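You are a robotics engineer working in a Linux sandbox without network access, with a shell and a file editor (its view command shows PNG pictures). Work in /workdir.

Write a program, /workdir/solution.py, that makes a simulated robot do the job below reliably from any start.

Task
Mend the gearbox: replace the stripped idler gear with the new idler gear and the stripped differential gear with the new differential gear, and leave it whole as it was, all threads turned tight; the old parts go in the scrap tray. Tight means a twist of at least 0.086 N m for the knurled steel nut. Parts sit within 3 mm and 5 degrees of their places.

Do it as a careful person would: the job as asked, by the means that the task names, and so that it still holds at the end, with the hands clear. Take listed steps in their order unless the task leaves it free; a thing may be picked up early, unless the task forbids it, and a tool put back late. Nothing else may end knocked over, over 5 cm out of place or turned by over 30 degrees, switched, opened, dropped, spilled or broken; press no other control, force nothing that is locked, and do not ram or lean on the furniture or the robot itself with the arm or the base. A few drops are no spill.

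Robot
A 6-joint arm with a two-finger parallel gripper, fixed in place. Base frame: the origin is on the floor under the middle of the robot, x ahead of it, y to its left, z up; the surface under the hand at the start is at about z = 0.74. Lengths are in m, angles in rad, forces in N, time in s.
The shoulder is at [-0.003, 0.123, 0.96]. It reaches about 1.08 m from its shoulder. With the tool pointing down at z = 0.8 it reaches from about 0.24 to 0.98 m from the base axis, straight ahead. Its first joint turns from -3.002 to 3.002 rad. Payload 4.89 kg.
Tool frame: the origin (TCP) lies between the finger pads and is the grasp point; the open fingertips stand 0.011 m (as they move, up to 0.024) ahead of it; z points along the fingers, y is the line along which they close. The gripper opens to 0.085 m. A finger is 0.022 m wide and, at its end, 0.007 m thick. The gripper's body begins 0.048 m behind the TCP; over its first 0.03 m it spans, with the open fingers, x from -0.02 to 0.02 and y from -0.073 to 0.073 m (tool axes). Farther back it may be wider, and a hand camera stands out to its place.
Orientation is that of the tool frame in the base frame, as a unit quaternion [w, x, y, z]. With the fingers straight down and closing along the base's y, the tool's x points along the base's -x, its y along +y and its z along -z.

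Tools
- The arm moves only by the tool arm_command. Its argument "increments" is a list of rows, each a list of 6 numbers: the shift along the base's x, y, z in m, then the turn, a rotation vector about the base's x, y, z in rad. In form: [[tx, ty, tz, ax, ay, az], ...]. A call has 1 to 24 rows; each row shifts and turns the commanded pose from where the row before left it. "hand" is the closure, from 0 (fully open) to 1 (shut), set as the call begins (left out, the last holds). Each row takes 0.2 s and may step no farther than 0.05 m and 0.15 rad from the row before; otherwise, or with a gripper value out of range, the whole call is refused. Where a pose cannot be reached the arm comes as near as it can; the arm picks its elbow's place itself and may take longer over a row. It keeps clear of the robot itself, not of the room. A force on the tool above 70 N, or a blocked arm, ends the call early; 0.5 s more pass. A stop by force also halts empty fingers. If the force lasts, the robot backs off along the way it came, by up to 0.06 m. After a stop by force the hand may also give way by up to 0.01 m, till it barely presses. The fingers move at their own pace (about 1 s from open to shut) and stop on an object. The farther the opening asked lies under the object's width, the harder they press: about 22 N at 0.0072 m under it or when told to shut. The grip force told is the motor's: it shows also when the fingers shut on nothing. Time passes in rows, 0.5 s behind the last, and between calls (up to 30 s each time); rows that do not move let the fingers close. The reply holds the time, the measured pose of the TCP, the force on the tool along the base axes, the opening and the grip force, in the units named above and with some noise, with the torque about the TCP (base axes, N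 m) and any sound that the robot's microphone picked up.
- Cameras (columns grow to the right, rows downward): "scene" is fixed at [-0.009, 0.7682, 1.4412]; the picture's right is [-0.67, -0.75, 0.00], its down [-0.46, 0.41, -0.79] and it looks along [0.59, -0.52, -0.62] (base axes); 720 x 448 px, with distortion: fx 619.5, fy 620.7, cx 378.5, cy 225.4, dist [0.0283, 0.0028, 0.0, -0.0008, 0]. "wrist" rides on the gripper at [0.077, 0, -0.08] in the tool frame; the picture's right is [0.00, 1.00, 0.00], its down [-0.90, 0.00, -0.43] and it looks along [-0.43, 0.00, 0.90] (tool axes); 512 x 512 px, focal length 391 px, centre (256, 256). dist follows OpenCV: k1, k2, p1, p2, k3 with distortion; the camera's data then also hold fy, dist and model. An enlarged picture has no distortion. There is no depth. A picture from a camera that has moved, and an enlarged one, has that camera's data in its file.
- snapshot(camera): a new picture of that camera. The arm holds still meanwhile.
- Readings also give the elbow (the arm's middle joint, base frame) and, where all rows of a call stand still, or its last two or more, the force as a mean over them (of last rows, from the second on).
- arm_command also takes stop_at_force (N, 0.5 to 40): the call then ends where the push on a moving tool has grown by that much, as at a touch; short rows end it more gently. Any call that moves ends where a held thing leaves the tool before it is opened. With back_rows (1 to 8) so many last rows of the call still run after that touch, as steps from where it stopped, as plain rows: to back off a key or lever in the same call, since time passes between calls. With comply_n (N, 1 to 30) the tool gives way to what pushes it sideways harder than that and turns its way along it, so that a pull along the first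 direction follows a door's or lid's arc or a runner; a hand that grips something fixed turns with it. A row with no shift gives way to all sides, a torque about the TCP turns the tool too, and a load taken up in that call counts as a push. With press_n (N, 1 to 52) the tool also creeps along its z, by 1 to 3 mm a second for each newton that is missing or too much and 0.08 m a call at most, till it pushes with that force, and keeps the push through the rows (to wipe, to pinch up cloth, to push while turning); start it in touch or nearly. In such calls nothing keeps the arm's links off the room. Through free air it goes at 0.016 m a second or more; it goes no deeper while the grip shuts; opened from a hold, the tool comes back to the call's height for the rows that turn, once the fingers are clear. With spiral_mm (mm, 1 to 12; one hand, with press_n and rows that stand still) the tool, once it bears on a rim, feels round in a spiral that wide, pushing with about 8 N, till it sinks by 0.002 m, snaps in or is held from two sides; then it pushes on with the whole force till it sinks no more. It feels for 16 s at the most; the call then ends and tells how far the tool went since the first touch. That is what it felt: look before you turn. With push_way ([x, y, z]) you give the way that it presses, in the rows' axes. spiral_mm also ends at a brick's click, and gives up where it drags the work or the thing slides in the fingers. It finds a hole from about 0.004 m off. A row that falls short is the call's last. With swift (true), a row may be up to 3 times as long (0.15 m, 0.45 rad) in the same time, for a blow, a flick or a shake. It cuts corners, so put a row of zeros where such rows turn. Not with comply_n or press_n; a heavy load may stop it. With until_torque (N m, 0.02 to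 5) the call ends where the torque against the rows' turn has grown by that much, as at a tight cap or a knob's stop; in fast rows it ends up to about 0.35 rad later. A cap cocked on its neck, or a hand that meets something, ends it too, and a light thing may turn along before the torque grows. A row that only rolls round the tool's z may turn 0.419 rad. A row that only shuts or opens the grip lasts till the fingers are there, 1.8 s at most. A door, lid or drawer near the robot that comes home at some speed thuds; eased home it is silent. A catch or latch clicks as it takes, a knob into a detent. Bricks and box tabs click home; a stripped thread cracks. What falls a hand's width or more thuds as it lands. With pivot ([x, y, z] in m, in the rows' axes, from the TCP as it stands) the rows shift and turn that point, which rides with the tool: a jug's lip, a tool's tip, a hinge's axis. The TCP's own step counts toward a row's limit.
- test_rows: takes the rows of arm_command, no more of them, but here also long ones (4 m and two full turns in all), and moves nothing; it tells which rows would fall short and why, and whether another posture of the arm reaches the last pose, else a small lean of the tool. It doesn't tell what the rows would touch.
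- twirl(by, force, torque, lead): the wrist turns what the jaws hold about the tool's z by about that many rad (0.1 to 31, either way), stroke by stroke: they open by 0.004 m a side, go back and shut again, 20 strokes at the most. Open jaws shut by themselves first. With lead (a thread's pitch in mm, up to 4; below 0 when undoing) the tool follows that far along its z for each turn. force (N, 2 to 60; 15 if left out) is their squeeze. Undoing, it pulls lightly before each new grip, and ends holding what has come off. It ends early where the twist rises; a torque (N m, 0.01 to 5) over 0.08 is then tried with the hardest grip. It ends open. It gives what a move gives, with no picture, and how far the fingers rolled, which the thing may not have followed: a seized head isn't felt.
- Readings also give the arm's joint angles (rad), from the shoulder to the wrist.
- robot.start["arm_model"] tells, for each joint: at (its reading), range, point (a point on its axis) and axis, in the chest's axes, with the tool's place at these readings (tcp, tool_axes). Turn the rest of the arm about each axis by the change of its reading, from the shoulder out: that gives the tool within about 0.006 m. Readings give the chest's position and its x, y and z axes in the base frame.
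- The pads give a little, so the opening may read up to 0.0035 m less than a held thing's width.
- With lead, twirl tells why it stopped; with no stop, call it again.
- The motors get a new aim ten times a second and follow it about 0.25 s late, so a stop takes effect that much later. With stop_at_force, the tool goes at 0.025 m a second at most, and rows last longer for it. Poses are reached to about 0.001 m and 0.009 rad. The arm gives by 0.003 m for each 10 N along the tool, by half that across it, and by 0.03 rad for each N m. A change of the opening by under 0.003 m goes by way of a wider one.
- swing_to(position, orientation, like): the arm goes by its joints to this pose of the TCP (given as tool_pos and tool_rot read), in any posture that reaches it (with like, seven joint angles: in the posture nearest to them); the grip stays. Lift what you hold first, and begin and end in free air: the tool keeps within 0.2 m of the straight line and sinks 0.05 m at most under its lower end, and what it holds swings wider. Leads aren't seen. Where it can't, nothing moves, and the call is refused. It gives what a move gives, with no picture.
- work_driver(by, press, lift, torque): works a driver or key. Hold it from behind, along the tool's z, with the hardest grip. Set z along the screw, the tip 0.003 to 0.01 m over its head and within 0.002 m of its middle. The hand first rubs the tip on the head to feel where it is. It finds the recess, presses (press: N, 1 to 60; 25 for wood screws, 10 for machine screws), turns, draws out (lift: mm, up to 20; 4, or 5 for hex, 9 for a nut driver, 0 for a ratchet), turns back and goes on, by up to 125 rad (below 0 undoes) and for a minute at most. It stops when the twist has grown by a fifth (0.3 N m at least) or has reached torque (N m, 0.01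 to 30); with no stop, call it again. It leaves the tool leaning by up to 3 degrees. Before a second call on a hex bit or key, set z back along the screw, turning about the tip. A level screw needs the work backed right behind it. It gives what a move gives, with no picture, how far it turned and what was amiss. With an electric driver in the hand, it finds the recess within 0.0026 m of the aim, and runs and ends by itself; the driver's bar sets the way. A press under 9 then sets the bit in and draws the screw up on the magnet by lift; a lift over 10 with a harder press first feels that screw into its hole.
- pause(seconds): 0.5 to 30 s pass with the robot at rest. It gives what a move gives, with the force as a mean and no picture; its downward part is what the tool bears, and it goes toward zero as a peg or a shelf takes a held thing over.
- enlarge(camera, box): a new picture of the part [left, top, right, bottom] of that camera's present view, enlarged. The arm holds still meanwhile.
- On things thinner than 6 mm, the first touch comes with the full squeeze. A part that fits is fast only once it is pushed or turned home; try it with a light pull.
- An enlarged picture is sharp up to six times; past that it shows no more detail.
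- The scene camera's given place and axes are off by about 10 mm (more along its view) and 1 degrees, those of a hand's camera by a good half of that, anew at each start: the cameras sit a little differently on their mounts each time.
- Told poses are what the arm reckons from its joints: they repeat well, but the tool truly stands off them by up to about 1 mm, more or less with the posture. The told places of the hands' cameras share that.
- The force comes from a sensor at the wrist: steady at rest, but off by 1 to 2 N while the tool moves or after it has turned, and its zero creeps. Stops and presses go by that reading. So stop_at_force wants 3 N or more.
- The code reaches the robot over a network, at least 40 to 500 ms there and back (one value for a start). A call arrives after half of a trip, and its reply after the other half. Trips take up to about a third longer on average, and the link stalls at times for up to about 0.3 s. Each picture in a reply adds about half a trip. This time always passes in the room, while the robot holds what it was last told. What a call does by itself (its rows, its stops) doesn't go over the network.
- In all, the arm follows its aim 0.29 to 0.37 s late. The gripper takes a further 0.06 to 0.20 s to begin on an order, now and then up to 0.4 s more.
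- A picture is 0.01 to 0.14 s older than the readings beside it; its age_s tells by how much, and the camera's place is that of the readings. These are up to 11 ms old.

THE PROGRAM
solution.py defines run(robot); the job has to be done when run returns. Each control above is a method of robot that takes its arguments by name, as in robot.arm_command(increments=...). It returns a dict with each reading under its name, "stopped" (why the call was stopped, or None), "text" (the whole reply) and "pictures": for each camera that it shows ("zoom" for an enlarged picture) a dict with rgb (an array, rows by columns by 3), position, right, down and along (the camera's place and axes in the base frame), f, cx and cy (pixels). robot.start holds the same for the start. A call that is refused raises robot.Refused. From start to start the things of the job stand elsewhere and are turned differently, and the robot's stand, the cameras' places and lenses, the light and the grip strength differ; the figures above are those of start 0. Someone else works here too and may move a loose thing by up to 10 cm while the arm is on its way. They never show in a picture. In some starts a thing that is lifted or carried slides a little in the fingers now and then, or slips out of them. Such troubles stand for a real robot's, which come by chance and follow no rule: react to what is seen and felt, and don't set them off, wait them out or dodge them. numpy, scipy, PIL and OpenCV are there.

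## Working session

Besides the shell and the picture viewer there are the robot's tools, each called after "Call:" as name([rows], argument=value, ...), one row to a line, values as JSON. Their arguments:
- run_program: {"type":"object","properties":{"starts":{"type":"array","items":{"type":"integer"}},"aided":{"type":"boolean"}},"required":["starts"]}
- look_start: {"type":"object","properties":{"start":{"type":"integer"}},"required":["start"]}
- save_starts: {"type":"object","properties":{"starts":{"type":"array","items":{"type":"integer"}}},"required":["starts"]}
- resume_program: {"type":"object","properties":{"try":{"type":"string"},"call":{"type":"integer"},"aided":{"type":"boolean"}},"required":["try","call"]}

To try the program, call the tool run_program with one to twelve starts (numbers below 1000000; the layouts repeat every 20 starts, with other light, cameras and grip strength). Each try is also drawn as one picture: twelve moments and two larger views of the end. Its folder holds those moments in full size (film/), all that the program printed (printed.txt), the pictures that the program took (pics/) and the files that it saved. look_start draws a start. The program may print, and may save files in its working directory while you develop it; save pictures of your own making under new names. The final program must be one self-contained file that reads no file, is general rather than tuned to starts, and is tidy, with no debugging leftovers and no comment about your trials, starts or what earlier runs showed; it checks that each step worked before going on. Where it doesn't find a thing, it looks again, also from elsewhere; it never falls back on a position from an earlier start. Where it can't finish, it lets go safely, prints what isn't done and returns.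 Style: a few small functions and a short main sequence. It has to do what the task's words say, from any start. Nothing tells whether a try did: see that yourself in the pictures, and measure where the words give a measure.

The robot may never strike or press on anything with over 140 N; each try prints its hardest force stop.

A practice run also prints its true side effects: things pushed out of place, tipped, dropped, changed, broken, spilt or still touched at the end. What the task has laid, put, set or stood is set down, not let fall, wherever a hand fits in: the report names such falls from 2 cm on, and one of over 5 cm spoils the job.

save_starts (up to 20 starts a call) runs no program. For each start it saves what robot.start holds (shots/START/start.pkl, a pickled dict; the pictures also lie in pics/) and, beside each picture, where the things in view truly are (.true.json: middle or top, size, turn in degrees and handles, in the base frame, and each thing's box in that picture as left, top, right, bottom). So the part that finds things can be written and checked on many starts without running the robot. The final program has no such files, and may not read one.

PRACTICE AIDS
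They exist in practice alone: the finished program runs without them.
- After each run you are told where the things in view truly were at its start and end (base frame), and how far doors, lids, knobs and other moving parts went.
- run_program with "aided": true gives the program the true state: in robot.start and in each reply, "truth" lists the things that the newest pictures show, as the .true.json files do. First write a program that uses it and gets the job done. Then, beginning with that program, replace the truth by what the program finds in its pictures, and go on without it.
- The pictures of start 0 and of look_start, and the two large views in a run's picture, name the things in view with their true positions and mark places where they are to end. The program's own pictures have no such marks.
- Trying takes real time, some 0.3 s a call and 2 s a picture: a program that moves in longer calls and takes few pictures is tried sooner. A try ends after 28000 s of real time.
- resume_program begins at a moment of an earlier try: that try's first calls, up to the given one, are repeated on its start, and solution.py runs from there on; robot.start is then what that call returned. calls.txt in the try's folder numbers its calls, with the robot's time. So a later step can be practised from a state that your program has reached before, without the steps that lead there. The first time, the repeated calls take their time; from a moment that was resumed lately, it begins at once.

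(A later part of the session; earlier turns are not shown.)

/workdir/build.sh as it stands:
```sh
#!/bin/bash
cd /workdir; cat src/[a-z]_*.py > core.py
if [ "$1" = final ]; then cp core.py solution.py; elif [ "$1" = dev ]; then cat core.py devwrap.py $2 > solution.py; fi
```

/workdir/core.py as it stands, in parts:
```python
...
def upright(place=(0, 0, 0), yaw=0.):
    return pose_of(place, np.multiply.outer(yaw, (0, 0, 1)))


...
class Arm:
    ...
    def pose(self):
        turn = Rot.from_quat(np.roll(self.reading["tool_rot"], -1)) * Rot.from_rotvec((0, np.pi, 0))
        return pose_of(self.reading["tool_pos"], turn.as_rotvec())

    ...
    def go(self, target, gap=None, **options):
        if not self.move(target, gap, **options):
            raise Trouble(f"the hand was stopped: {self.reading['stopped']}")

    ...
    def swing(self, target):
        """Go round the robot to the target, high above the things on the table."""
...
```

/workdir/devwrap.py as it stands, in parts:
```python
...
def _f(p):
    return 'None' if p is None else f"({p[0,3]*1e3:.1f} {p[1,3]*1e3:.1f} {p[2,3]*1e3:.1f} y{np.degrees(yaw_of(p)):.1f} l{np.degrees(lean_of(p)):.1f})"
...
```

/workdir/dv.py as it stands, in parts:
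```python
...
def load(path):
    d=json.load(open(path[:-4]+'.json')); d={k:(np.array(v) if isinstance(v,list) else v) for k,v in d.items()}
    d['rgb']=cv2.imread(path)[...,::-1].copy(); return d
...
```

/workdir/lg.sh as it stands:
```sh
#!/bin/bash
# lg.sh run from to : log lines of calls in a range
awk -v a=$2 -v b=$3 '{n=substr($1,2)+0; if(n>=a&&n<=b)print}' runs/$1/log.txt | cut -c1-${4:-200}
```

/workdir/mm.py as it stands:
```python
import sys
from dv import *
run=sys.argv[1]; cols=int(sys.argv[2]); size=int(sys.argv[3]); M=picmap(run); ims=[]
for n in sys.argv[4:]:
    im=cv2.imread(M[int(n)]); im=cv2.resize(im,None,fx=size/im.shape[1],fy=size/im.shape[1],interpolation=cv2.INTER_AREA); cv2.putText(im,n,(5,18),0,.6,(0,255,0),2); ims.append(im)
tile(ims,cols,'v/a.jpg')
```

```bash
cd /workdir && ./lg.sh 015_start11 305 345 330
```

```text
[305 670]   . 3 {'stop_at_force': 6} (234.8 -643.6 804.4 y-2.9 l0.4) F [0.1, -0.1, -0.3] Tz 0.01 gap 0.0274 22.5  
[305 670] > see_grip
[306 670]    T idler gear [0.234, -0.643, 0.785] yaw -26.0 tilt 0
[306 670]  FIT held new idler gear [306] 0.60 (234.7 -643.6 792.0 y-4.7 l0.3) slid (-0.1 0.1 0.0 y-0.1 l0.2) err [0.7, -0.6, -0.0] true yaw -26.0 tilt 0 0.3s
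[306 670]  LOAD new idler gear (-0.0 -0.1 -12.4 y-1.9 l0.2)
[307 672]   . 2 {} (235.2 -643.8 804.6 y-2.4 l0.1) F [0.3, -0.6, -0.4] Tz 0.0 gap 0.0274 22.8  
[308 674]   . 11 {'stop_at_force': 4} (235.0 -644.0 788.8 y-2.4 l0.1) F [0.4, 0.2, 1.2] Tz 0.01 gap 0.0274 23.6 STOP stopped in row 11: the force on the tool changed by as much as was asked; the commanded po stopped in row 11: the force on the tool changed by as much as was asked; the commanded pose now lies on the row's line, a
[308 674] > let_go
[309 676]   . 1 {'hand': 0.54} (235.0 -643.9 788.8 y-2.4 l0.1) F [0.4, 0.5, 0.4] Tz 0.01 gap 0.0391 0.0  
[309 676] > find_case
[310 677]   . 3 {} (235.3 -643.7 849.4 y-2.4 l0.1) F [-0.1, 0.7, -0.2] Tz -0.01 gap 0.0395 0.1  
[311 680]   . 8 {'hand': 0.0} (226.1 -644.2 849.4 y-55.0 l0.1) F [-2.6, 0.3, 1.3] Tz 0.02 gap 0.0851 0.1  
[312 682]   . 6 {'hand': 0.0} (220.2 -644.3 884.0 y-89.7 l0.2) F [-4.5, 0.1, 0.5] Tz 0.03 gap 0.0851 0.1  
[313 682]    T idler gear [0.235, -0.644, 0.77] yaw -25.0 tilt 0
[313 682]  CASE 313 0.49 (220.0 -643.6 748.7 y-89.8 l0.0)
[313 682] > find new idler gear
[314 684]   . 6 {'hand': 0.0} (235.1 -643.7 856.8 y-129.7 l0.2) F [-6.3, -0.1, 2.4] Tz 0.05 gap 0.0851 0.1  
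[316 688]   . 12 {'hand': 0.0} (235.1 -643.7 856.9 y-49.5 l0.1) F [-2.8, 0.0, 1.0] Tz 0.02 gap 0.0851 0.1  
[317 688]  FIT fit_part new idler gear [315, 317] 0.71 (235.3 -643.9 777.1 y-4.3 l0.5) moved (0.3 0.2 0.7 y0.0 l0.4) err [0.2, 0.0, 0.1] true yaw -25.0 tilt 0 1.0s
[317 688]  OFFSET new idler gear (0.3 0.3 0.4 y90.2 l0.5)
[317 688] STEP fit new differential gear
[317 688] > find_case
[318 691]   . 7 {'hand': 0.0} (220.0 -643.6 884.2 y-89.6 l0.3) F [-4.2, 0.0, 0.9] Tz 0.03 gap 0.0851 0.1  
[319 691]  CASE 319 0.50 (219.9 -643.9 748.7 y-89.8 l0.0)
[319 691] > find new differential gear
[320 694]   . 8 {'hand': 0.0} (-10.7 -601.0 861.1 y-124.3 l0.1) F [-5.9, -0.2, 1.2] Tz 0.04 gap 0.0851 0.1  
[322 697]   . 12 {'hand': 0.0} (-10.5 -600.9 860.8 y-44.0 l0.3) F [-2.3, 0.6, 0.4] Tz 0.02 gap 0.0851 0.2  
[323 697]  FIT fit_part new differential gear [321, 323] 0.73 (-49.6 -594.0 776.8 y-2.4 l0.4) moved (0.2 0.1 0.0 y0.0 l0.1) err [0.4, -0.1, -0.2] true yaw -176.0 tilt 0 1.3s
[323 697]  OFFSET new differential gear (-39.8 -247.3 -13.9 y89.9 l0.4)
[323 697] > pick_up new differential gear
[324 701]   . 8 {'hand': 0.69} (-10.3 -600.7 828.9 y6.0 l0.1) F [0.6, 0.1, 0.0] Tz 0.01 gap 0.0262 0.1  
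[325 703]   . 10 {'stop_at_force': 6} (-24.0 -598.6 822.2 y4.1 l0.0) F [-0.1, 0.9, 0.2] Tz -0.01 gap 0.0262 0.1  
[326 704]   . 8 {'stop_at_force': 6} (-24.0 -598.7 822.2 y4.1 l0.0) F [0.1, -0.1, 0.0] Tz 0.0 gap 0.0262 0.0  
[327 709]   . 19 {'stop_at_force': 4} (-24.6 -598.3 821.5 y4.1 l0.0) F [0.3, 0.0, -0.2] Tz 0.0 gap 0.0262 0.0  
[328 710]   . 1 {'hand': 1.0} (-24.6 -598.3 821.6 y3.8 l0.0) F [0.2, -0.3, -0.2] Tz 0.0 gap 0.0 18.6  
[328 710] TROUBLE the new differential gear is not in the hand
[328 710] > recover
[329 712]   . 1 {'hand': 0.93} (-24.6 -598.3 821.6 y3.8 l0.0) F [0.0, -0.4, -0.2] Tz -0.01 gap 0.0061 0.2  
[330 713]   . 9 {'stop_at_force': 10} (-24.6 -598.3 821.5 y3.8 l0.0) F [0.3, 0.2, 0.0] Tz 0.0 gap 0.0061 0.1  
[330 713] > find_case
[331 716]   . 13 {'hand': 0.0} (220.8 -644.2 846.8 y-89.7 l0.3) F [-5.2, -0.2, 1.6] Tz 0.02 gap 0.0851 0.1  
[332 716]  CASE 332 0.53 (220.4 -643.8 748.7 y-89.9 l0.0)
[332 716] > find new differential gear
[333 719]   . 8 {'hand': 0.0} (-28.0 -603.4 821.6 y-52.7 l0.3) F [-3.4, -0.1, 0.5] Tz 0.01 gap 0.0851 0.0  
[335 722]   . 12 {'hand': 0.0} (-28.3 -603.7 821.6 y-133.0 l0.2) F [-6.4, -0.3, 1.2] Tz 0.03 gap 0.0851 0.1  
[336 722]  FIT fit_part new differential gear [334, 336] 0.69 (-49.6 -594.2 776.5 y-2.4 l0.2) moved (-0.7 5.7 -0.2 y0.0 l0.2) err [0.4, -0.2, -0.5] true yaw -176.0 tilt 0 1.5s
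[336 722]  OFFSET new differential gear (-39.3 -247.8 -14.2 y90.0 l0.2)
[336 722] > pick_up new differential gear
[337 728]   . 18 {'hand': 0.69} (-28.0 -598.3 789.6 y-2.6 l0.0) F [-0.7, -0.5, 0.2] Tz 0.0 gap 0.0262 0.1  
[338 730]   . 7 {'stop_at_force': 6} (-35.0 -597.1 795.4 y-2.2 l0.0) F [0.8, 0.7, -0.4] Tz 0.0 gap 0.0262 0.1  
[339 731]   . 5 {'stop_at_force': 6} (-35.0 -597.1 795.3 y-2.2 l0.1) F [0.0, 0.1, 0.0] Tz 0.01 gap 0.0262 0.2  
[340 733]   . 8 {'stop_at_force': 4} (-35.0 -597.1 795.3 y-2.2 l0.0) F [-0.3, -0.1, 0.0] Tz 0.0 gap 0.0262 0.1  
[341 735]   . 1 {'hand': 1.0} (-35.0 -597.1 795.3 y-1.9 l0.1) F [-0.1, -0.6, -0.2] Tz -0.01 gap 0.0 16.9  
[341 735] TROUBLE the new differential gear is not in the hand
[341 735] > recover
[342 737]   . 1 {'hand': 0.93} (-35.0 -597.1 795.3 y-1.9 l0.0) F [-0.4, -0.4, 0.1] Tz 0.01 gap 0.0061 0.1  
[343 738]   . 14 {'stop_at_force': 10} (-35.0 -597.1 795.4 y-1.9 l0.0) F [-0.1, 0.0, 0.0] Tz 0.0 gap 0.0061 0.1  
[343 738] > find_case
[344 741]   . 12 {'hand': 0.0} (219.8 -642.9 821.4 y-89.8 l0.3) F [-8.5, 2.0, 3.5] Tz 0.1 gap 0.0847 0.1  
[345 741]    T idler gear [0.236, -0.646, 0.77] yaw -26.0 tilt 0
[345 741]    T differential gear [-0.053, -0.597, 0.763] yaw -179.0 tilt 0
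[345 741]    T gearbox cover [0.421, -0.595, 0.758] yaw -180.0 tilt 0
[345 741]    T spur gear [0.041, -0.674, 0.754] yaw -178.0 tilt 0
[345 741]    T knurled steel nut [0.101, -0.695, 0.755] yaw 56.0 tilt 0
[345 741]    T knurled steel nut [0.08, -0.646, 0.755] yaw 24.0 tilt 0
[345 741]    T stripped differential gear [0.41, -0.702, 0.767] yaw -178.0 tilt 0
[345 741]    T gearbox case [0.222, -0.646, 0.782] yaw 180.0 tilt 0
[345 741]    T gearbox board [0.217, -0.67, 0.747] yaw 180.0 tilt 0
[345 741]    T scrap tray [0.432, -0.705, 0.76] yaw 180.0 tilt 0
[345 741]  CASE 345 0.37 (220.8 -645.3 748.7 y-90.0 l0.0)
[345 741] > find new differential gear
```

```bash
cd /workdir && ls runs/015_start11 runs/015_start11/film; sed -n 316,330p runs/015_start11/calls.txt | cut -c1-600; cat runs/015_start11/printed.txt | head -30; python3 - <<'E'
import pickle
s=pickle.load(open('shots/11/start.pkl','rb'))
print({k:v for k,v in s.items() if k not in('pictures',)})
E
```

```text
runs/015_start11:
calls.txt
film
film.png
log.txt
pics
printed.txt
rec.pkl
solution.py

runs/015_start11/film:
00_0s.png
01_39s.png
02_67s.png
03_119s.png
04_153s.png
05_217s.png
06_274s.png
07_382s.png
08_477s.png
09_657s.png
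10_770s.png
11_858s.png
316 687.7 s arm_command
317 687.9 s enlarge
318 691.2 s arm_command
319 691.3 s snapshot
320 693.8 s arm_command
321 693.9 s enlarge
322 697.3 s arm_command
323 697.4 s enlarge
324 701.2 s arm_command
325 702.9 s arm_command
326 703.9 s arm_command
327 708.6 s arm_command
328 710.2 s arm_command
329 711.5 s arm_command
330 712.6 s arm_command
Stopped, because the hand was stopped: stopped in row 7: the force on the tool passed its limit at 70 N (the readings are from after the stop); the commanded pose is now the measured one. Not done: fit the new differential gear; fit the cover; fit the cover's nut; fit the cover's nut; fit the spur gear; fit the spur gear's nut.
{'stopped': None, 'text': 'clock: 0.0\ntool_pos: [0.5641, -0.2845, 1.0038]\ntool_rot: [0.0, 0.0, 1.0, 0.0]\ncontact_force: [0.0, 0.0, 0.0]\nft_torque: [0.0, 0.0, 0.0]\nfinger_gap: 0.0851\ngrip_force: 0.0\njoint angles: [-0.747, 0.22, 0.0, 1.686, 1.906, 1.571, -0.747]\nelbow: [0.1331, -0.0581, 1.375]\nchest position: [0.0, -0.0, 0.9598]\nchest axes: [[1.0, 0.0, 0.0], [0.0, 1.0, 0.0], [0.0, 0.0, 1.0]]', 'clock': 0.0, 'tool_pos': [0.5641, -0.2845, 1.0038], 'tool_rot': [0.0, 0.0, 1.0, 0.0], 'contact_force': [0.0, 0.0, 0.0], 'ft_torque': [0.0, 0.0, 0.0], 'finger_gap': 0.0851, 'grip_force': 0.0, 'joint angles': [-0.747, 0.22, 0.0, 1.686, 1.906, 1.571, -0.747], 'elbow': [0.1331, -0.0581, 1.375], 'chest position': [0.0, -0.0, 0.9598], 'chest axes': [[1.0, 0.0, 0.0], [0.0, 1.0, 0.0], [0.0, 0.0, 1.0]], 'arm_model': {'at': [-0.7477, 0.22044, 0.0, 1.68529, 1.9059, 1.57062, -0.74787], 'range': [[-2.96706, 2.96706], [-1.65806, 1.95477], [0.0, 0.0], [0.03491, 2.86234], [-1.15192, 4.76475], [-2.96706, 2.96706], [-3.05433, 3.05433]], 'point': [[0.06, 0.0, 0.0], [0.1538, 0.1012, 0.0], [0.1538, 0.1012, 0.0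], [0.1329, -0.0581, 0.4147], [0.4044, -0.3098, 0.2858], [0.4907, -0.2167, 0.2858], [0.5641, -0.2847, 0.1858]], 'axis': [[0.0, 0.0, 1.0], [0.68, 0.7332, 0.0], [0.0, 0.0, 0.0], [0.68, 0.7332, 0.0], [-0.68, -0.7332, 0.0], [-0.7332, 0.68, 0.0], [0.0002, 0.0002, -1.0]], 'slides': [False, False, False, False, False, False, False], 'tcp': [0.5641, -0.2846, 0.0438], 'tool_axes': [[-1.0, -0.0001, -0.0002], [-0.0001, 1.0, 0.0002], [0.0002, 0.0002, -1.0]]}}
```

```bash
cd /workdir && cat > x1.py <<'E'

def run(robot):
    arm=Arm(robot)
    def show(tag):
        print('==',tag,_f(arm.pose)); print(arm.reading['text'])
    arm.swing(upright((.22,-.644,1.0),-1.57)); show('swing')
    arm.go(upright((.22,-.644,.9),-1.57)); show('down')
    for tgt in ((-.05,-.594,.9),(-.15,-.594,.9),(-.3,-.5,.9),(-.05,-.594,1.1)):
        d=np.array(tgt)-arm.pose[:3,3]
        r=robot.test_rows(increments=[[*(d/10),0,0,0]]*10); print('TEST',tgt,r['text'])
    arm.go(upright((-.05,-.594,.9),-2.26)); show('over')
    arm.aim=arm.pose
    arm.go(upright((-.05,-.594,.9),-2.26)); show('over again')
    arm.aim=arm.pose
    arm.go(upright((-.15,-.594,.9),-2.26)); show('farther')
E
./build.sh dev x1.py; for s in $(seq 0 19); do python3 - <<E
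import json,numpy as np
T={}
for c in('scene','wrist'):
    for t in json.load(open(f'shots/$s/pics/000_{c}.true.json'))['things']: T[t['name']]=t
print($s,{k[:12]:(np.round(T[k]['centre'][:2],2).tolist(),round(np.degrees(np.arctan2(T[k]['centre'][1],T[k]['centre'][0])))) for k in('gearbox cover','idler gear','differential gear','scrap tray') if k in T})
E
done
```

```text
0 {'gearbox cove': ([0.54, 0.32], 30), 'idler gear': ([0.47, 0.35], 37), 'differential': ([0.35, 0.22], 32), 'scrap tray': ([0.6, 0.53], 41)}
1 {'gearbox cove': ([0.54, 0.27], 26), 'idler gear': ([0.39, 0.28], 35), 'differential': ([0.39, 0.14], 19)}
2 {'gearbox cove': ([0.54, 0.37], 34), 'idler gear': ([0.48, 0.25], 28), 'differential': ([0.55, 0.05], 5)}
3 {'gearbox cove': ([0.37, -0.59], -58), 'idler gear': ([0.3, -0.69], -67), 'differential': ([0.05, -0.54], -84), 'scrap tray': ([0.58, -0.65], -48)}
4 {'gearbox cove': ([0.16, 0.68], 77), 'idler gear': ([0.35, 0.54], 57), 'differential': ([0.27, 0.5], 61), 'scrap tray': ([0.05, 0.87], 87)}
5 {'gearbox cove': ([0.68, -0.3], -24), 'idler gear': ([0.47, -0.54], -49), 'differential': ([0.44, -0.42], -43)}
6 {'gearbox cove': ([0.59, 0.17], 16), 'idler gear': ([0.67, 0.16], 14), 'differential': ([0.4, 0.08], 11), 'scrap tray': ([0.65, 0.38], 30)}
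7 {'gearbox cove': ([0.32, -0.59], -62), 'idler gear': ([0.15, -0.67], -78), 'differential': ([0.05, -0.56], -85), 'scrap tray': ([0.53, -0.65], -51)}
8 {'gearbox cove': ([0.32, -0.64], -64), 'idler gear': ([0.33, -0.55], -59), 'differential': ([0.03, -0.65], -88)}
9 {'gearbox cove': ([0.54, 0.32], 30), 'idler gear': ([0.63, 0.32], 27), 'differential': ([0.41, 0.4], 44)}
10 {'gearbox cove': ([0.23, 0.68], 71), 'idler gear': ([0.38, 0.63], 59), 'differential': ([0.28, 0.48], 60)}
11 {'gearbox cove': ([0.22, -0.64], -71), 'idler gear': ([0.22, -0.74], -73), 'differential': ([-0.05, -0.59], -95)}
12 {'gearbox cove': ([0.64, 0.12], 10), 'idler gear': ([0.66, -0.15], -13), 'differential': ([0.71, -0.03], -2)}
13 {'gearbox cove': ([0.32, -0.64], -64), 'idler gear': ([0.21, -0.72], -74), 'differential': ([0.05, -0.63], -86)}
14 {'gearbox cove': ([0.59, 0.27], 24), 'idler gear': ([0.52, 0.02], 2), 'differential': ([0.66, 0.06], 5)}
15 {'gearbox cove': ([0.16, 0.68], 77), 'idler gear': ([0.37, 0.55], 56), 'differential': ([0.06, 0.58], 85)}
16 {'gearbox cove': ([0.23, 0.68], 71), 'idler gear': ([0.35, 0.44], 51), 'differential': ([0.35, 0.59], 59)}
17 {'gearbox cove': ([0.54, 0.27], 26), 'idler gear': ([0.56, 0.15], 15), 'differential': ([0.42, 0.24], 30), 'scrap tray': ([0.6, 0.48], 39)}
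18 {'gearbox cove': ([0.37, -0.64], -60), 'idler gear': ([0.45, -0.57], -52), 'differential': ([0.25, -0.55], -65), 'scrap tray': ([0.58, -0.7], -50)}
19 {'gearbox cove': ([0.27, -0.59], -66), 'idler gear': ([0.39, -0.66], -60), 'differential': ([0.04, -0.65], -87), 'scrap tray': ([0.48, -0.65], -54)}
```

Call:
run_program(starts=[11], aided=true)

```text
start 11: the program ran to its end; ended at 13 s after 11 calls; force stops 0; side effects: none; picture: runs/016_start11/film.png
truly, at the start (base frame, m): idler gear middle [0.221, -0.741, 0.756], turned -23.0 degrees; differential gear middle [-0.05, -0.594, 0.763], turned -176.0 degrees; gearbox cover middle [0.219, -0.644, 0.772], turned 180.0 degrees; spur gear middle [0.257, -0.644, 0.8], turned -180.0 degrees; knurled steel nut middle [0.285, -0.644, 0.787], turned 180.0 degrees; knurled steel nut middle [0.153, -0.644, 0.787], turned 180.0 degrees; knurled steel nut middle [0.257, -0.644, 0.811], turned 180.0 degrees; stripped differential gear middle [0.195, -0.644, 0.777], turned -180.0 degrees; scrap top [0.431, -0.704, 0.753], turned -180.0 degrees
truly, at the end (base frame, m): idler gear middle [0.221, -0.741, 0.756], turned -23.0 degrees; differential gear middle [-0.05, -0.594, 0.763], turned -176.0 degrees; gearbox cover middle [0.219, -0.644, 0.772], turned 180.0 degrees; spur gear middle [0.257, -0.644, 0.8], turned -180.0 degrees; knurled steel nut middle [0.285, -0.644, 0.787], turned 180.0 degrees; knurled steel nut middle [0.153, -0.644, 0.787], turned 180.0 degrees; knurled steel nut middle [0.257, -0.644, 0.811], turned 180.0 degrees; stripped differential gear middle [0.195, -0.644, 0.777], turned -180.0 degrees; scrap top [0.431, -0.704, 0.753], turned -180.0 degrees;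 gearbox case middle [0.221, -0.644, 0.782], turned 180.0 degrees; gearbox board middle [0.216, -0.669, 0.747], turned -180.0 degrees
, 9, 10 (row 7: the arm would meet the robot's body; short by 0.03 m and 0.0 rad; no clear posture reaches the last pose from here; it does with the tool turned by [0.367, 0.367, 0.0] rad about the base axes)
TEST (-0.3, -0.5, 0.9) would fall short: row 5, 6, 7, 8, 9, 10 (row 5: the arm would meet the robot's body; short by 0.047 m and 0.0 rad; no clear posture reaches the last pose from here)
TEST (-0.05, -0.594, 1.1) would fall short: row 10 (row 10: the arm would meet the robot's body; short by 0.02 m and 0.0 rad; no clear posture reaches the last pose from here; it does with the tool turned by [0.0, 0.262, 0.0] rad about the base axes)
== over (-1.9 -602.7 900.0 y-122.6 l0.3)
clock: 11.0
tool_pos: [-0.0019, -0.6027, 0.9]
tool_rot: [0.002, 0.877, 0.48, -0.001]
contact_force: [-5.7, -0.4, 1.4]
ft_torque: [0.02, -0.88, 0.04]
finger_gap: 0.0851
grip_force: 0.0
joint angles: [-1.897, 0.386, 0.0, 1.756, 2.147, 1.569, 0.243]
elbow: [0.015, -0.1539, 1.354]
out of reach, approached as far as the arm can: row 6 (row 6: the arm would meet the robot's body; short by 0.01 m and 0.017 rad)
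joints allow a turn about the tool's z of: [2.793, -3.316]
chest position: [0.0, -0.0, 0.9598]
chest axes: [[1.0, -0.0001, 0.0], [0.0001, 1.0, 0.0], [0.0, 0.0, 1.0]]
== over again (-1.4 -602.8 899.8 y-122.6 l0.3)
clock: 12.1
tool_pos: [-0.0014, -0.6028, 0.8998]
tool_rot: [0.002, 0.877, 0.48, -0.001]
contact_force: [-5.7, 0.0, 1.3]
ft_torque: [-0.04, -0.88, 0.04]
finger_gap: 0.0851
grip_force: 0.1
joint angles: [-1.895, 0.386, 0.0, 1.756, 2.147, 1.571, 0.244]
elbow: [0.0158, -0.1539, 1.3539]
out of reach, approached as far as the arm can: row 1 (row 1: the arm would meet the robot's body; short by 0.024 m and 0.052 rad)
joints allow a turn about the tool's z of: [2.793, -3.316]
chest position: [0.0, -0.0, 0.9598]
chest axes: [[1.0, 0.0, 0.0], [0.0, 1.0, 0.0], [0.0, 0.0, 1.0]]
== farther (-1.5 -602.8 899.9 y-122.6 l0.3)
clock: 13.2
tool_pos: [-0.0015, -0.6028, 0.8999]
tool_rot: [0.002, 0.877, 0.48, -0.001]
contact_force: [-5.8, 0.0, 1.2]
ft_torque: [-0.04, -0.89, 0.03]
finger_gap: 0.0851
grip_force: 0.0
joint angles: [-1.895, 0.386, 0.0, 1.756, 2.147, 1.571, 0.244]
elbow: [0.0158, -0.1539, 1.3539]
out of reach, approached as far as the arm can: row 1 (row 1: the arm would meet the robot's body; short by 0.037 m and 0.035 rad)
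joints allow a turn about the tool's z of: [2.793, -3.316]
chest position: [0.0, -0.0, 0.9598]
chest axes: [[1.0, 0.0, 0.0], [0.0, 1.0, 0.0], [0.0, 0.0, 1.0]]
```

```bash
cd /workdir && cat runs/016_start11/printed.txt | cut -c1-400 | head -40
```

```text
== swing (220.2 -644.3 1079.9 y-90.1 l0.2)
clock: 6.3
tool_pos: [0.2202, -0.6443, 1.0799]
tool_rot: [-0.001, 0.708, 0.707, 0.001]
contact_force: [-4.5, 0.2, 0.7]
ft_torque: [-0.05, -0.7, 0.03]
finger_gap: 0.0851
grip_force: 0.1
joint angles: [-1.531, 0.386, 0.0, 1.267, 1.651, 1.571, 0.042]
elbow: [0.0732, -0.159, 1.3541]
joints allow a turn about the tool's z of: [2.967, -2.967]
chest position: [0.0, -0.0, 0.9598]
chest axes: [[1.0, -0.0001, 0.0], [0.0001, 1.0, 0.0], [0.0, 0.0, 1.0]]
== down (220.7 -643.5 900.1 y-90.1 l0.2)
clock: 8.4
tool_pos: [0.2207, -0.6435, 0.9001]
tool_rot: [-0.001, 0.708, 0.707, 0.001]
contact_force: [-4.4, 0.2, 1.6]
ft_torque: [-0.07, -0.67, 0.03]
finger_gap: 0.0851
grip_force: 0.1
joint angles: [-1.529, 0.508, 0.0, 1.567, 2.072, 1.571, 0.042]
elbow: [0.0749, -0.2062, 1.3318]
joints allow a turn about the tool's z of: [2.967, -2.967]
chest position: [0.0, -0.0, 0.9598]
chest axes: [[1.0, 0.0, 0.0], [0.0, 1.0, 0.0], [0.0, 0.0, 1.0]]
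TEST (-0.05, -0.594, 0.9) would fall short: row 9, 10 (row 9: the arm would meet the robot's body; short by 0.022 m and 0.0 rad; no clear posture reaches the last pose from here; it does with the tool turned by [0.0, 0.262, 0.0] rad about the base axes)
TEST (-0.15, -0.594, 0.9) would fall short: row 7, 8, 9, 10 (row 7: the arm would meet the robot's body; short by 0.03 m and 0.0 rad; no clear posture reaches the last pose from here; it does with the tool turned by [0.367, 0.367, 0.0] rad about the base axes)
TEST (-0.3, -0.5, 0.9) would fall short: row 5, 6, 7, 8, 9, 10 (row 5: the arm would meet the robot's body; short by 0.047 m and 0.0 rad; no clear posture reaches the last pose from here)
TEST (-0.05, -0.594, 1.1) would fall short: row 10 (row 10: the arm would meet the robot's body; short by 0.02 m and 0.0 rad; no clear posture reaches the last pose from here; it does with the tool turned by [0.0, 0.262, 0.0] rad about the base axes)
== over (-1.9 -602.7 900.0 y-122.6 l0.3)
clock: 11.0
tool_pos: [-0.0019, -0.6027, 0.9]
tool_rot: [0.002, 0.877, 0.48, -0.001]
contact_force: [-5.7, -0.4, 1.4]
ft_torque: [0.02, -0.88, 0.04]
finger_gap: 0.0851
grip_force: 0.0
joint angles: [-1.897, 0.386, 0.0, 1.756, 2.147, 1.569, 0.243]
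elbow: [0.015, -0.1539, 1.354]
```

View /workdir/runs/016_start11/film.png

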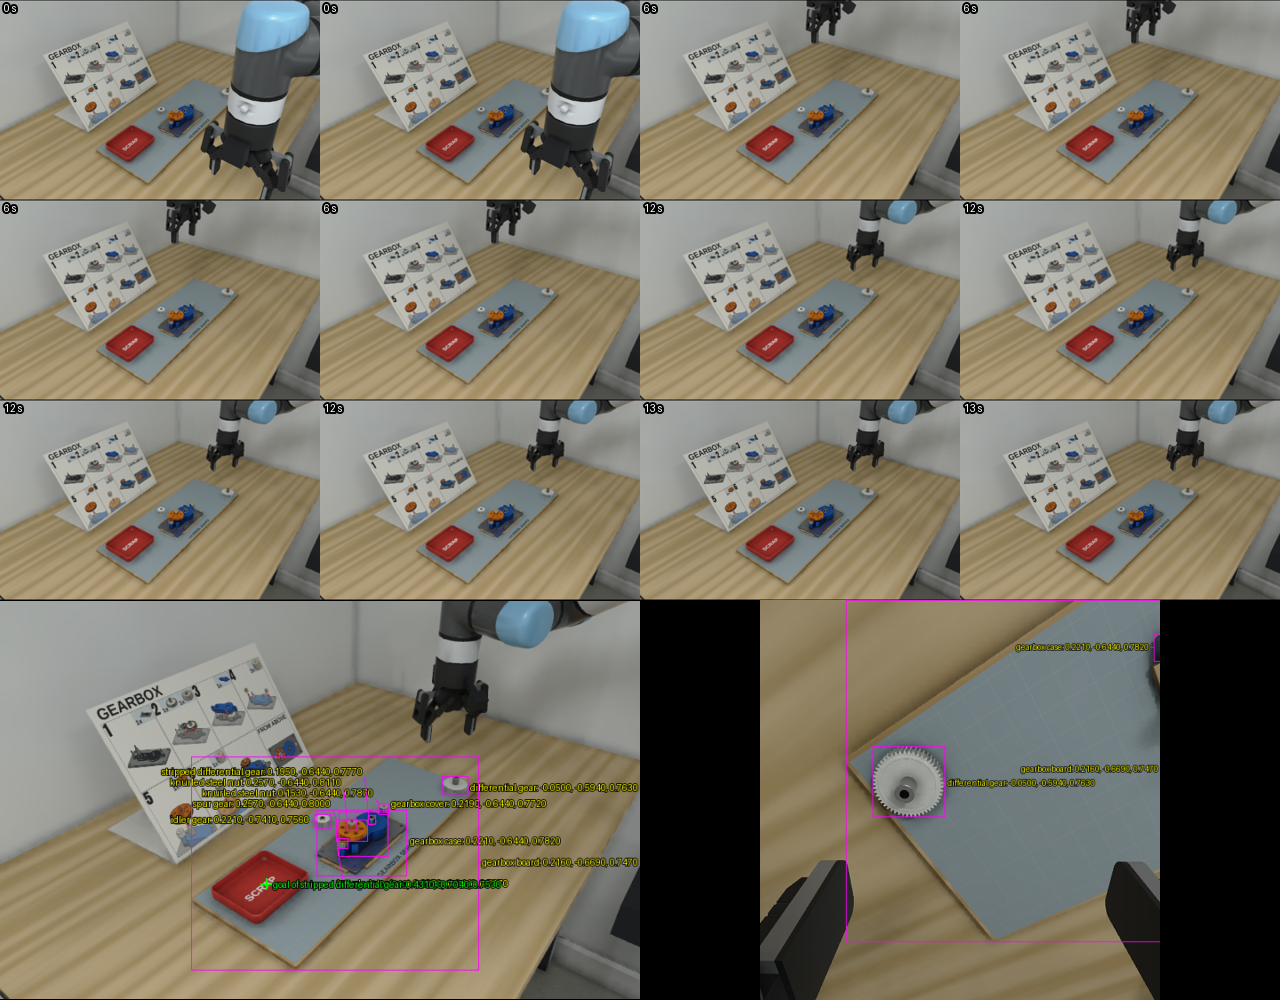

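```bash
cd /workdir && for d in runs/01[0-5]_*; do if grep -q "left the tool" $d/log.txt 2>/dev/null; then echo "== $d"; grep -B3 "left the tool" $d/log.txt | grep -v ' T ' | cut -c1-420; fi; done
```

```text
== runs/015_start10
[755 1770]   . 6 {'stop_at_force': 6} (340.6 507.5 783.0 y135.3 l0.3) F [0.0, 0.1, -0.5] Tz -0.01 gap 0.0175 21.3  
[755 1770] > insert
[756 1771]   . 2 {} (340.5 507.5 811.5 y135.3 l0.3) F [0.4, 0.1, -0.5] Tz -0.01 gap 0.0 17.2  
[757 1772]   . 5 {} (340.3 508.3 811.5 y135.3 l0.3) F [0.1, 0.3, -0.2] Tz 0.0 gap 0.0 17.1 STOP stopped in row 1: the held thing left the tool; the commanded pose is now the measured one stopped in row 1: the held thing left the tool; the commanded pose is now the measured one
[757 1772] TROUBLE the hand was stopped: stopped in row 1: the held thing left the tool; the commanded pose is now the measured one
== runs/015_start12
[82 186]  FIT held spur gear [82] 0.46 (613.6 -61.9 796.9 y-6.2 l0.6) slid (0.0 0.3 -0.7 y-6.3 l0.1) err [-0.4, -1.0, 0.9] true yaw -100.0 tilt 0 0.8s
[82 186]  LOAD spur gear (0.3 0.3 -13.2 y-96.5 l0.1)
[83 190]   . 7 {'stop_at_force': 6} (614.2 -62.2 788.7 y95.4 l0.6) F [-0.6, -0.3, -0.2] Tz -0.01 gap 0.0081 1.4 STOP stopped in row 7: the held thing left the tool; the commanded pose is now the measured one stopped in row 7: the held thing left the tool; the commanded pose is now the measured one
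== runs/015_start16
[385 797] > insert
[386 798]   . 2 {} (428.9 555.2 812.0 y135.5 l0.3) F [-0.1, -0.8, -0.7] Tz 0.0 gap 0.018 37.6  
[387 800]   . 6 {} (330.7 624.6 852.8 y135.5 l0.3) F [0.7, -0.7, -0.1] Tz -0.01 gap 0.0 20.0  
[388 801]   . 7 {} (330.6 624.5 852.7 y135.6 l0.4) F [-0.3, -0.1, -0.3] Tz -0.01 gap 0.0 28.4 STOP stopped in row 1: the held thing left the tool; the commanded pose is now the measured one stopped in row 1: the held thing left the tool; the commanded pose is now the measured one
[388 801] TROUBLE the hand was stopped: stopped in row 1: the held thing left the tool; the commanded pose is now the measured one
== runs/015_start5
[271 614]   . 10 {'stop_at_force': 6} (665.7 -316.7 819.6 y44.8 l0.4) F [-0.2, 0.3, -1.3] Tz -0.02 gap 0.0141 33.7  
[271 614] > lay_down
[272 617]   . 3 {} (665.5 -316.5 866.8 y44.8 l0.4) F [0.9, 0.1, -0.9] Tz 0.0 gap 0.0141 33.7  
[273 619]   . 6 {} (778.7 -251.2 866.6 y46.3 l0.4) F [-0.4, 0.2, -1.1] Tz 0.0 gap 0.0 27.0 STOP stopped in row 6: the held thing left the tool; the commanded pose is now the measured one stopped in row 6: the held thing left the tool; the commanded pose is now the measured one
[273 619] TROUBLE the hand was stopped: stopped in row 6: the held thing left the tool; the commanded pose is now the measured one
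== runs/015_start7
[393 812]   . 6 {'stop_at_force': 6} (191.6 -544.4 783.9 y-0.3 l0.4) F [-0.5, 1.1, -0.6] Tz -0.01 gap 0.017 32.2  
[393 812] > insert
[394 813]   . 2 {} (191.6 -544.4 811.1 y-0.2 l0.2) F [-0.3, 0.1, 0.2] Tz -0.02 gap 0.0 8.1  
[395 814]   . 3 {} (191.9 -544.1 811.2 y-0.2 l0.2) F [-0.8, 0.1, 1.4] Tz 0.0 gap 0.0 22.7 STOP stopped in row 2: the held thing left the tool; the commanded pose is now the measured one stopped in row 2: the held thing left the tool; the commanded pose is now the measured one
[395 814] TROUBLE the hand was stopped: stopped in row 2: the held thing left the tool; the commanded pose is now the measured one
--
[446 905] > insert
[447 907]   . 2 {} (185.1 -644.3 811.5 y-0.1 l0.4) F [-0.4, -0.2, -1.6] Tz -0.04 gap 0.0178 31.9  
[448 908]   . 3 {} (205.5 -639.3 851.8 y-0.1 l0.4) F [-1.2, -0.6, -0.9] Tz -0.02 gap 0.0011 0.8  
[449 909]   . 8 {} (207.3 -638.9 851.4 y-0.0 l0.4) F [0.1, -0.6, -1.1] Tz -0.02 gap 0.0 23.1 STOP stopped in row 2: the held thing left the tool; the commanded pose is now the measured one stopped in row 2: the held thing left the tool; the commanded pose is now the measured one
[449 909] TROUBLE the hand was stopped: stopped in row 2: the held thing left the tool; the commanded pose is now the measured one
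```

```bash
cd /workdir && ./lg.sh 015_start7 386 470 190 | grep -v -E '^\[[0-9]+ [0-9]+\]   \. ' | grep -E 'nut|TROUBLE|CASE'
```

```text
[386 797]  FIT fit_part cover's nut [383, 386] 0.44 (191.1 -544.4 761.4 y-135.6 l2.1) moved (0.0 -0.3 0.5 y-0.1 l2.9) err [-0.7, -0.5, 0.4] true yaw 75.0 tilt 0 0.6s
[386 797]  OFFSET cover's nut (-50.3 -193.8 -31.2 y-45.6 l2.1)
[386 797] > pick_up cover's nut
[395 814] TROUBLE the hand was stopped: stopped in row 2: the held thing left the tool; the commanded pose is now the measured one
[399 822]    T knurled steel nut [0.193, -0.527, 0.758] yaw -4.0 tilt 90
[399 822]  CASE 399 0.54 (319.0 -594.6 748.6 y-90.1 l0.0)
[399 822] > find cover's nut
[405 830]  FIT fit_part cover's nut [402, 405] 0.19 (190.8 -526.6 760.6 y-136.2 l38.6) moved (-11.9 -12.9 -0.0 y-0.7 l38.6) err [-3.8, -3.0, -2.1] true yaw -4.0 tilt 90 0.5s
[411 841]  FIT fit_part cover's nut [409, 411] 0.04 (186.9 -868.5 760.3 y-0.0 l0.8) moved (7.6 -10.8 -0.3 y-0.0 l0.8) err [0.9, -223.4, -0.7] true yaw 42.0 tilt 0 0.4s
[415 847]  FIT fit_part cover's nut [413, 415] 0.05 (289.1 -888.3 772.7 y0.0 l0.9) moved (-12.2 -6.6 12.1 y0.0 l0.9) err [103.2, -243.4, 11.7] true yaw 42.0 tilt 0 0.5s
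[421 859]  FIT fit_part cover's nut [419, 421] 0.06 (431.7 -713.1 771.1 y-0.1 l9.2) moved (4.6 -1.1 10.5 y-0.1 l9.2) err [246.7, -67.9, 10.1] true yaw 42.0 tilt 0 0.5s
[427 867]  FIT fit_part cover's nut [424, 427] 0.22 (190.6 -526.8 759.9 y-0.6 l28.5) moved (-2.5 -6.8 -0.7 y-0.6 l28.5) err [-3.4, -2.4, -3.4] true yaw -4.0 tilt 90 0.4s
[433 878]  FIT fit_part cover's nut [431, 433] 0.10 (522.3 -900.8 766.8 y0.6 l36.4) moved (0.4 -9.2 6.2 y0.6 l36.4) err [337.0, -252.3, 7.0] true yaw 42.0 tilt 0 0.5s
[439 889]  FIT fit_part cover's nut [437, 439] 0.63 (185.5 -644.3 761.8 y0.0 l0.9) moved (13.5 -1.8 1.2 y0.0 l0.9) err [-0.5, 0.8, 0.8] true yaw 42.0 tilt 0 0.5s
[439 889]  OFFSET cover's nut (49.9 -199.4 -30.8 y90.1 l0.9)
[439 889] > pick_up cover's nut
[449 909] TROUBLE the hand was stopped: stopped in row 2: the held thing left the tool; the commanded pose is now the measured one
[453 915]    T knurled steel nut [0.212, -0.602, 0.755] yaw -64.0 tilt 180
[453 915]  CASE 453 0.54 (319.0 -594.6 748.6 y-90.0 l0.0)
[453 915] > find cover's nut
[459 923]  FIT fit_part cover's nut [456, 459] 0.05 (216.6 -626.6 747.0 y0.1 l1.4) moved (9.0 12.2 -13.6 y0.0 l1.4) err [4.8, -24.7, -14.0] true yaw -64.0 tilt 180 0.5s
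[466 934]  FIT fit_part cover's nut [463, 466] 0.41 (211.5 -601.9 760.9 y-0.0 l0.4) moved (-0.5 0.8 0.3 y-0.0 l0.4) err [-0.5, 0.2, -0.1] true yaw -64.0 tilt 180 0.5s
[466 934]  OFFSET cover's nut (7.3 -173.6 -31.7 y90.0 l0.4)
[466 934] > pick_up cover's nut
```

```bash
cd /workdir && python3 mm.py 015_start7 3 420 402 463 437 405 466 439
```

```text
(no output)
```

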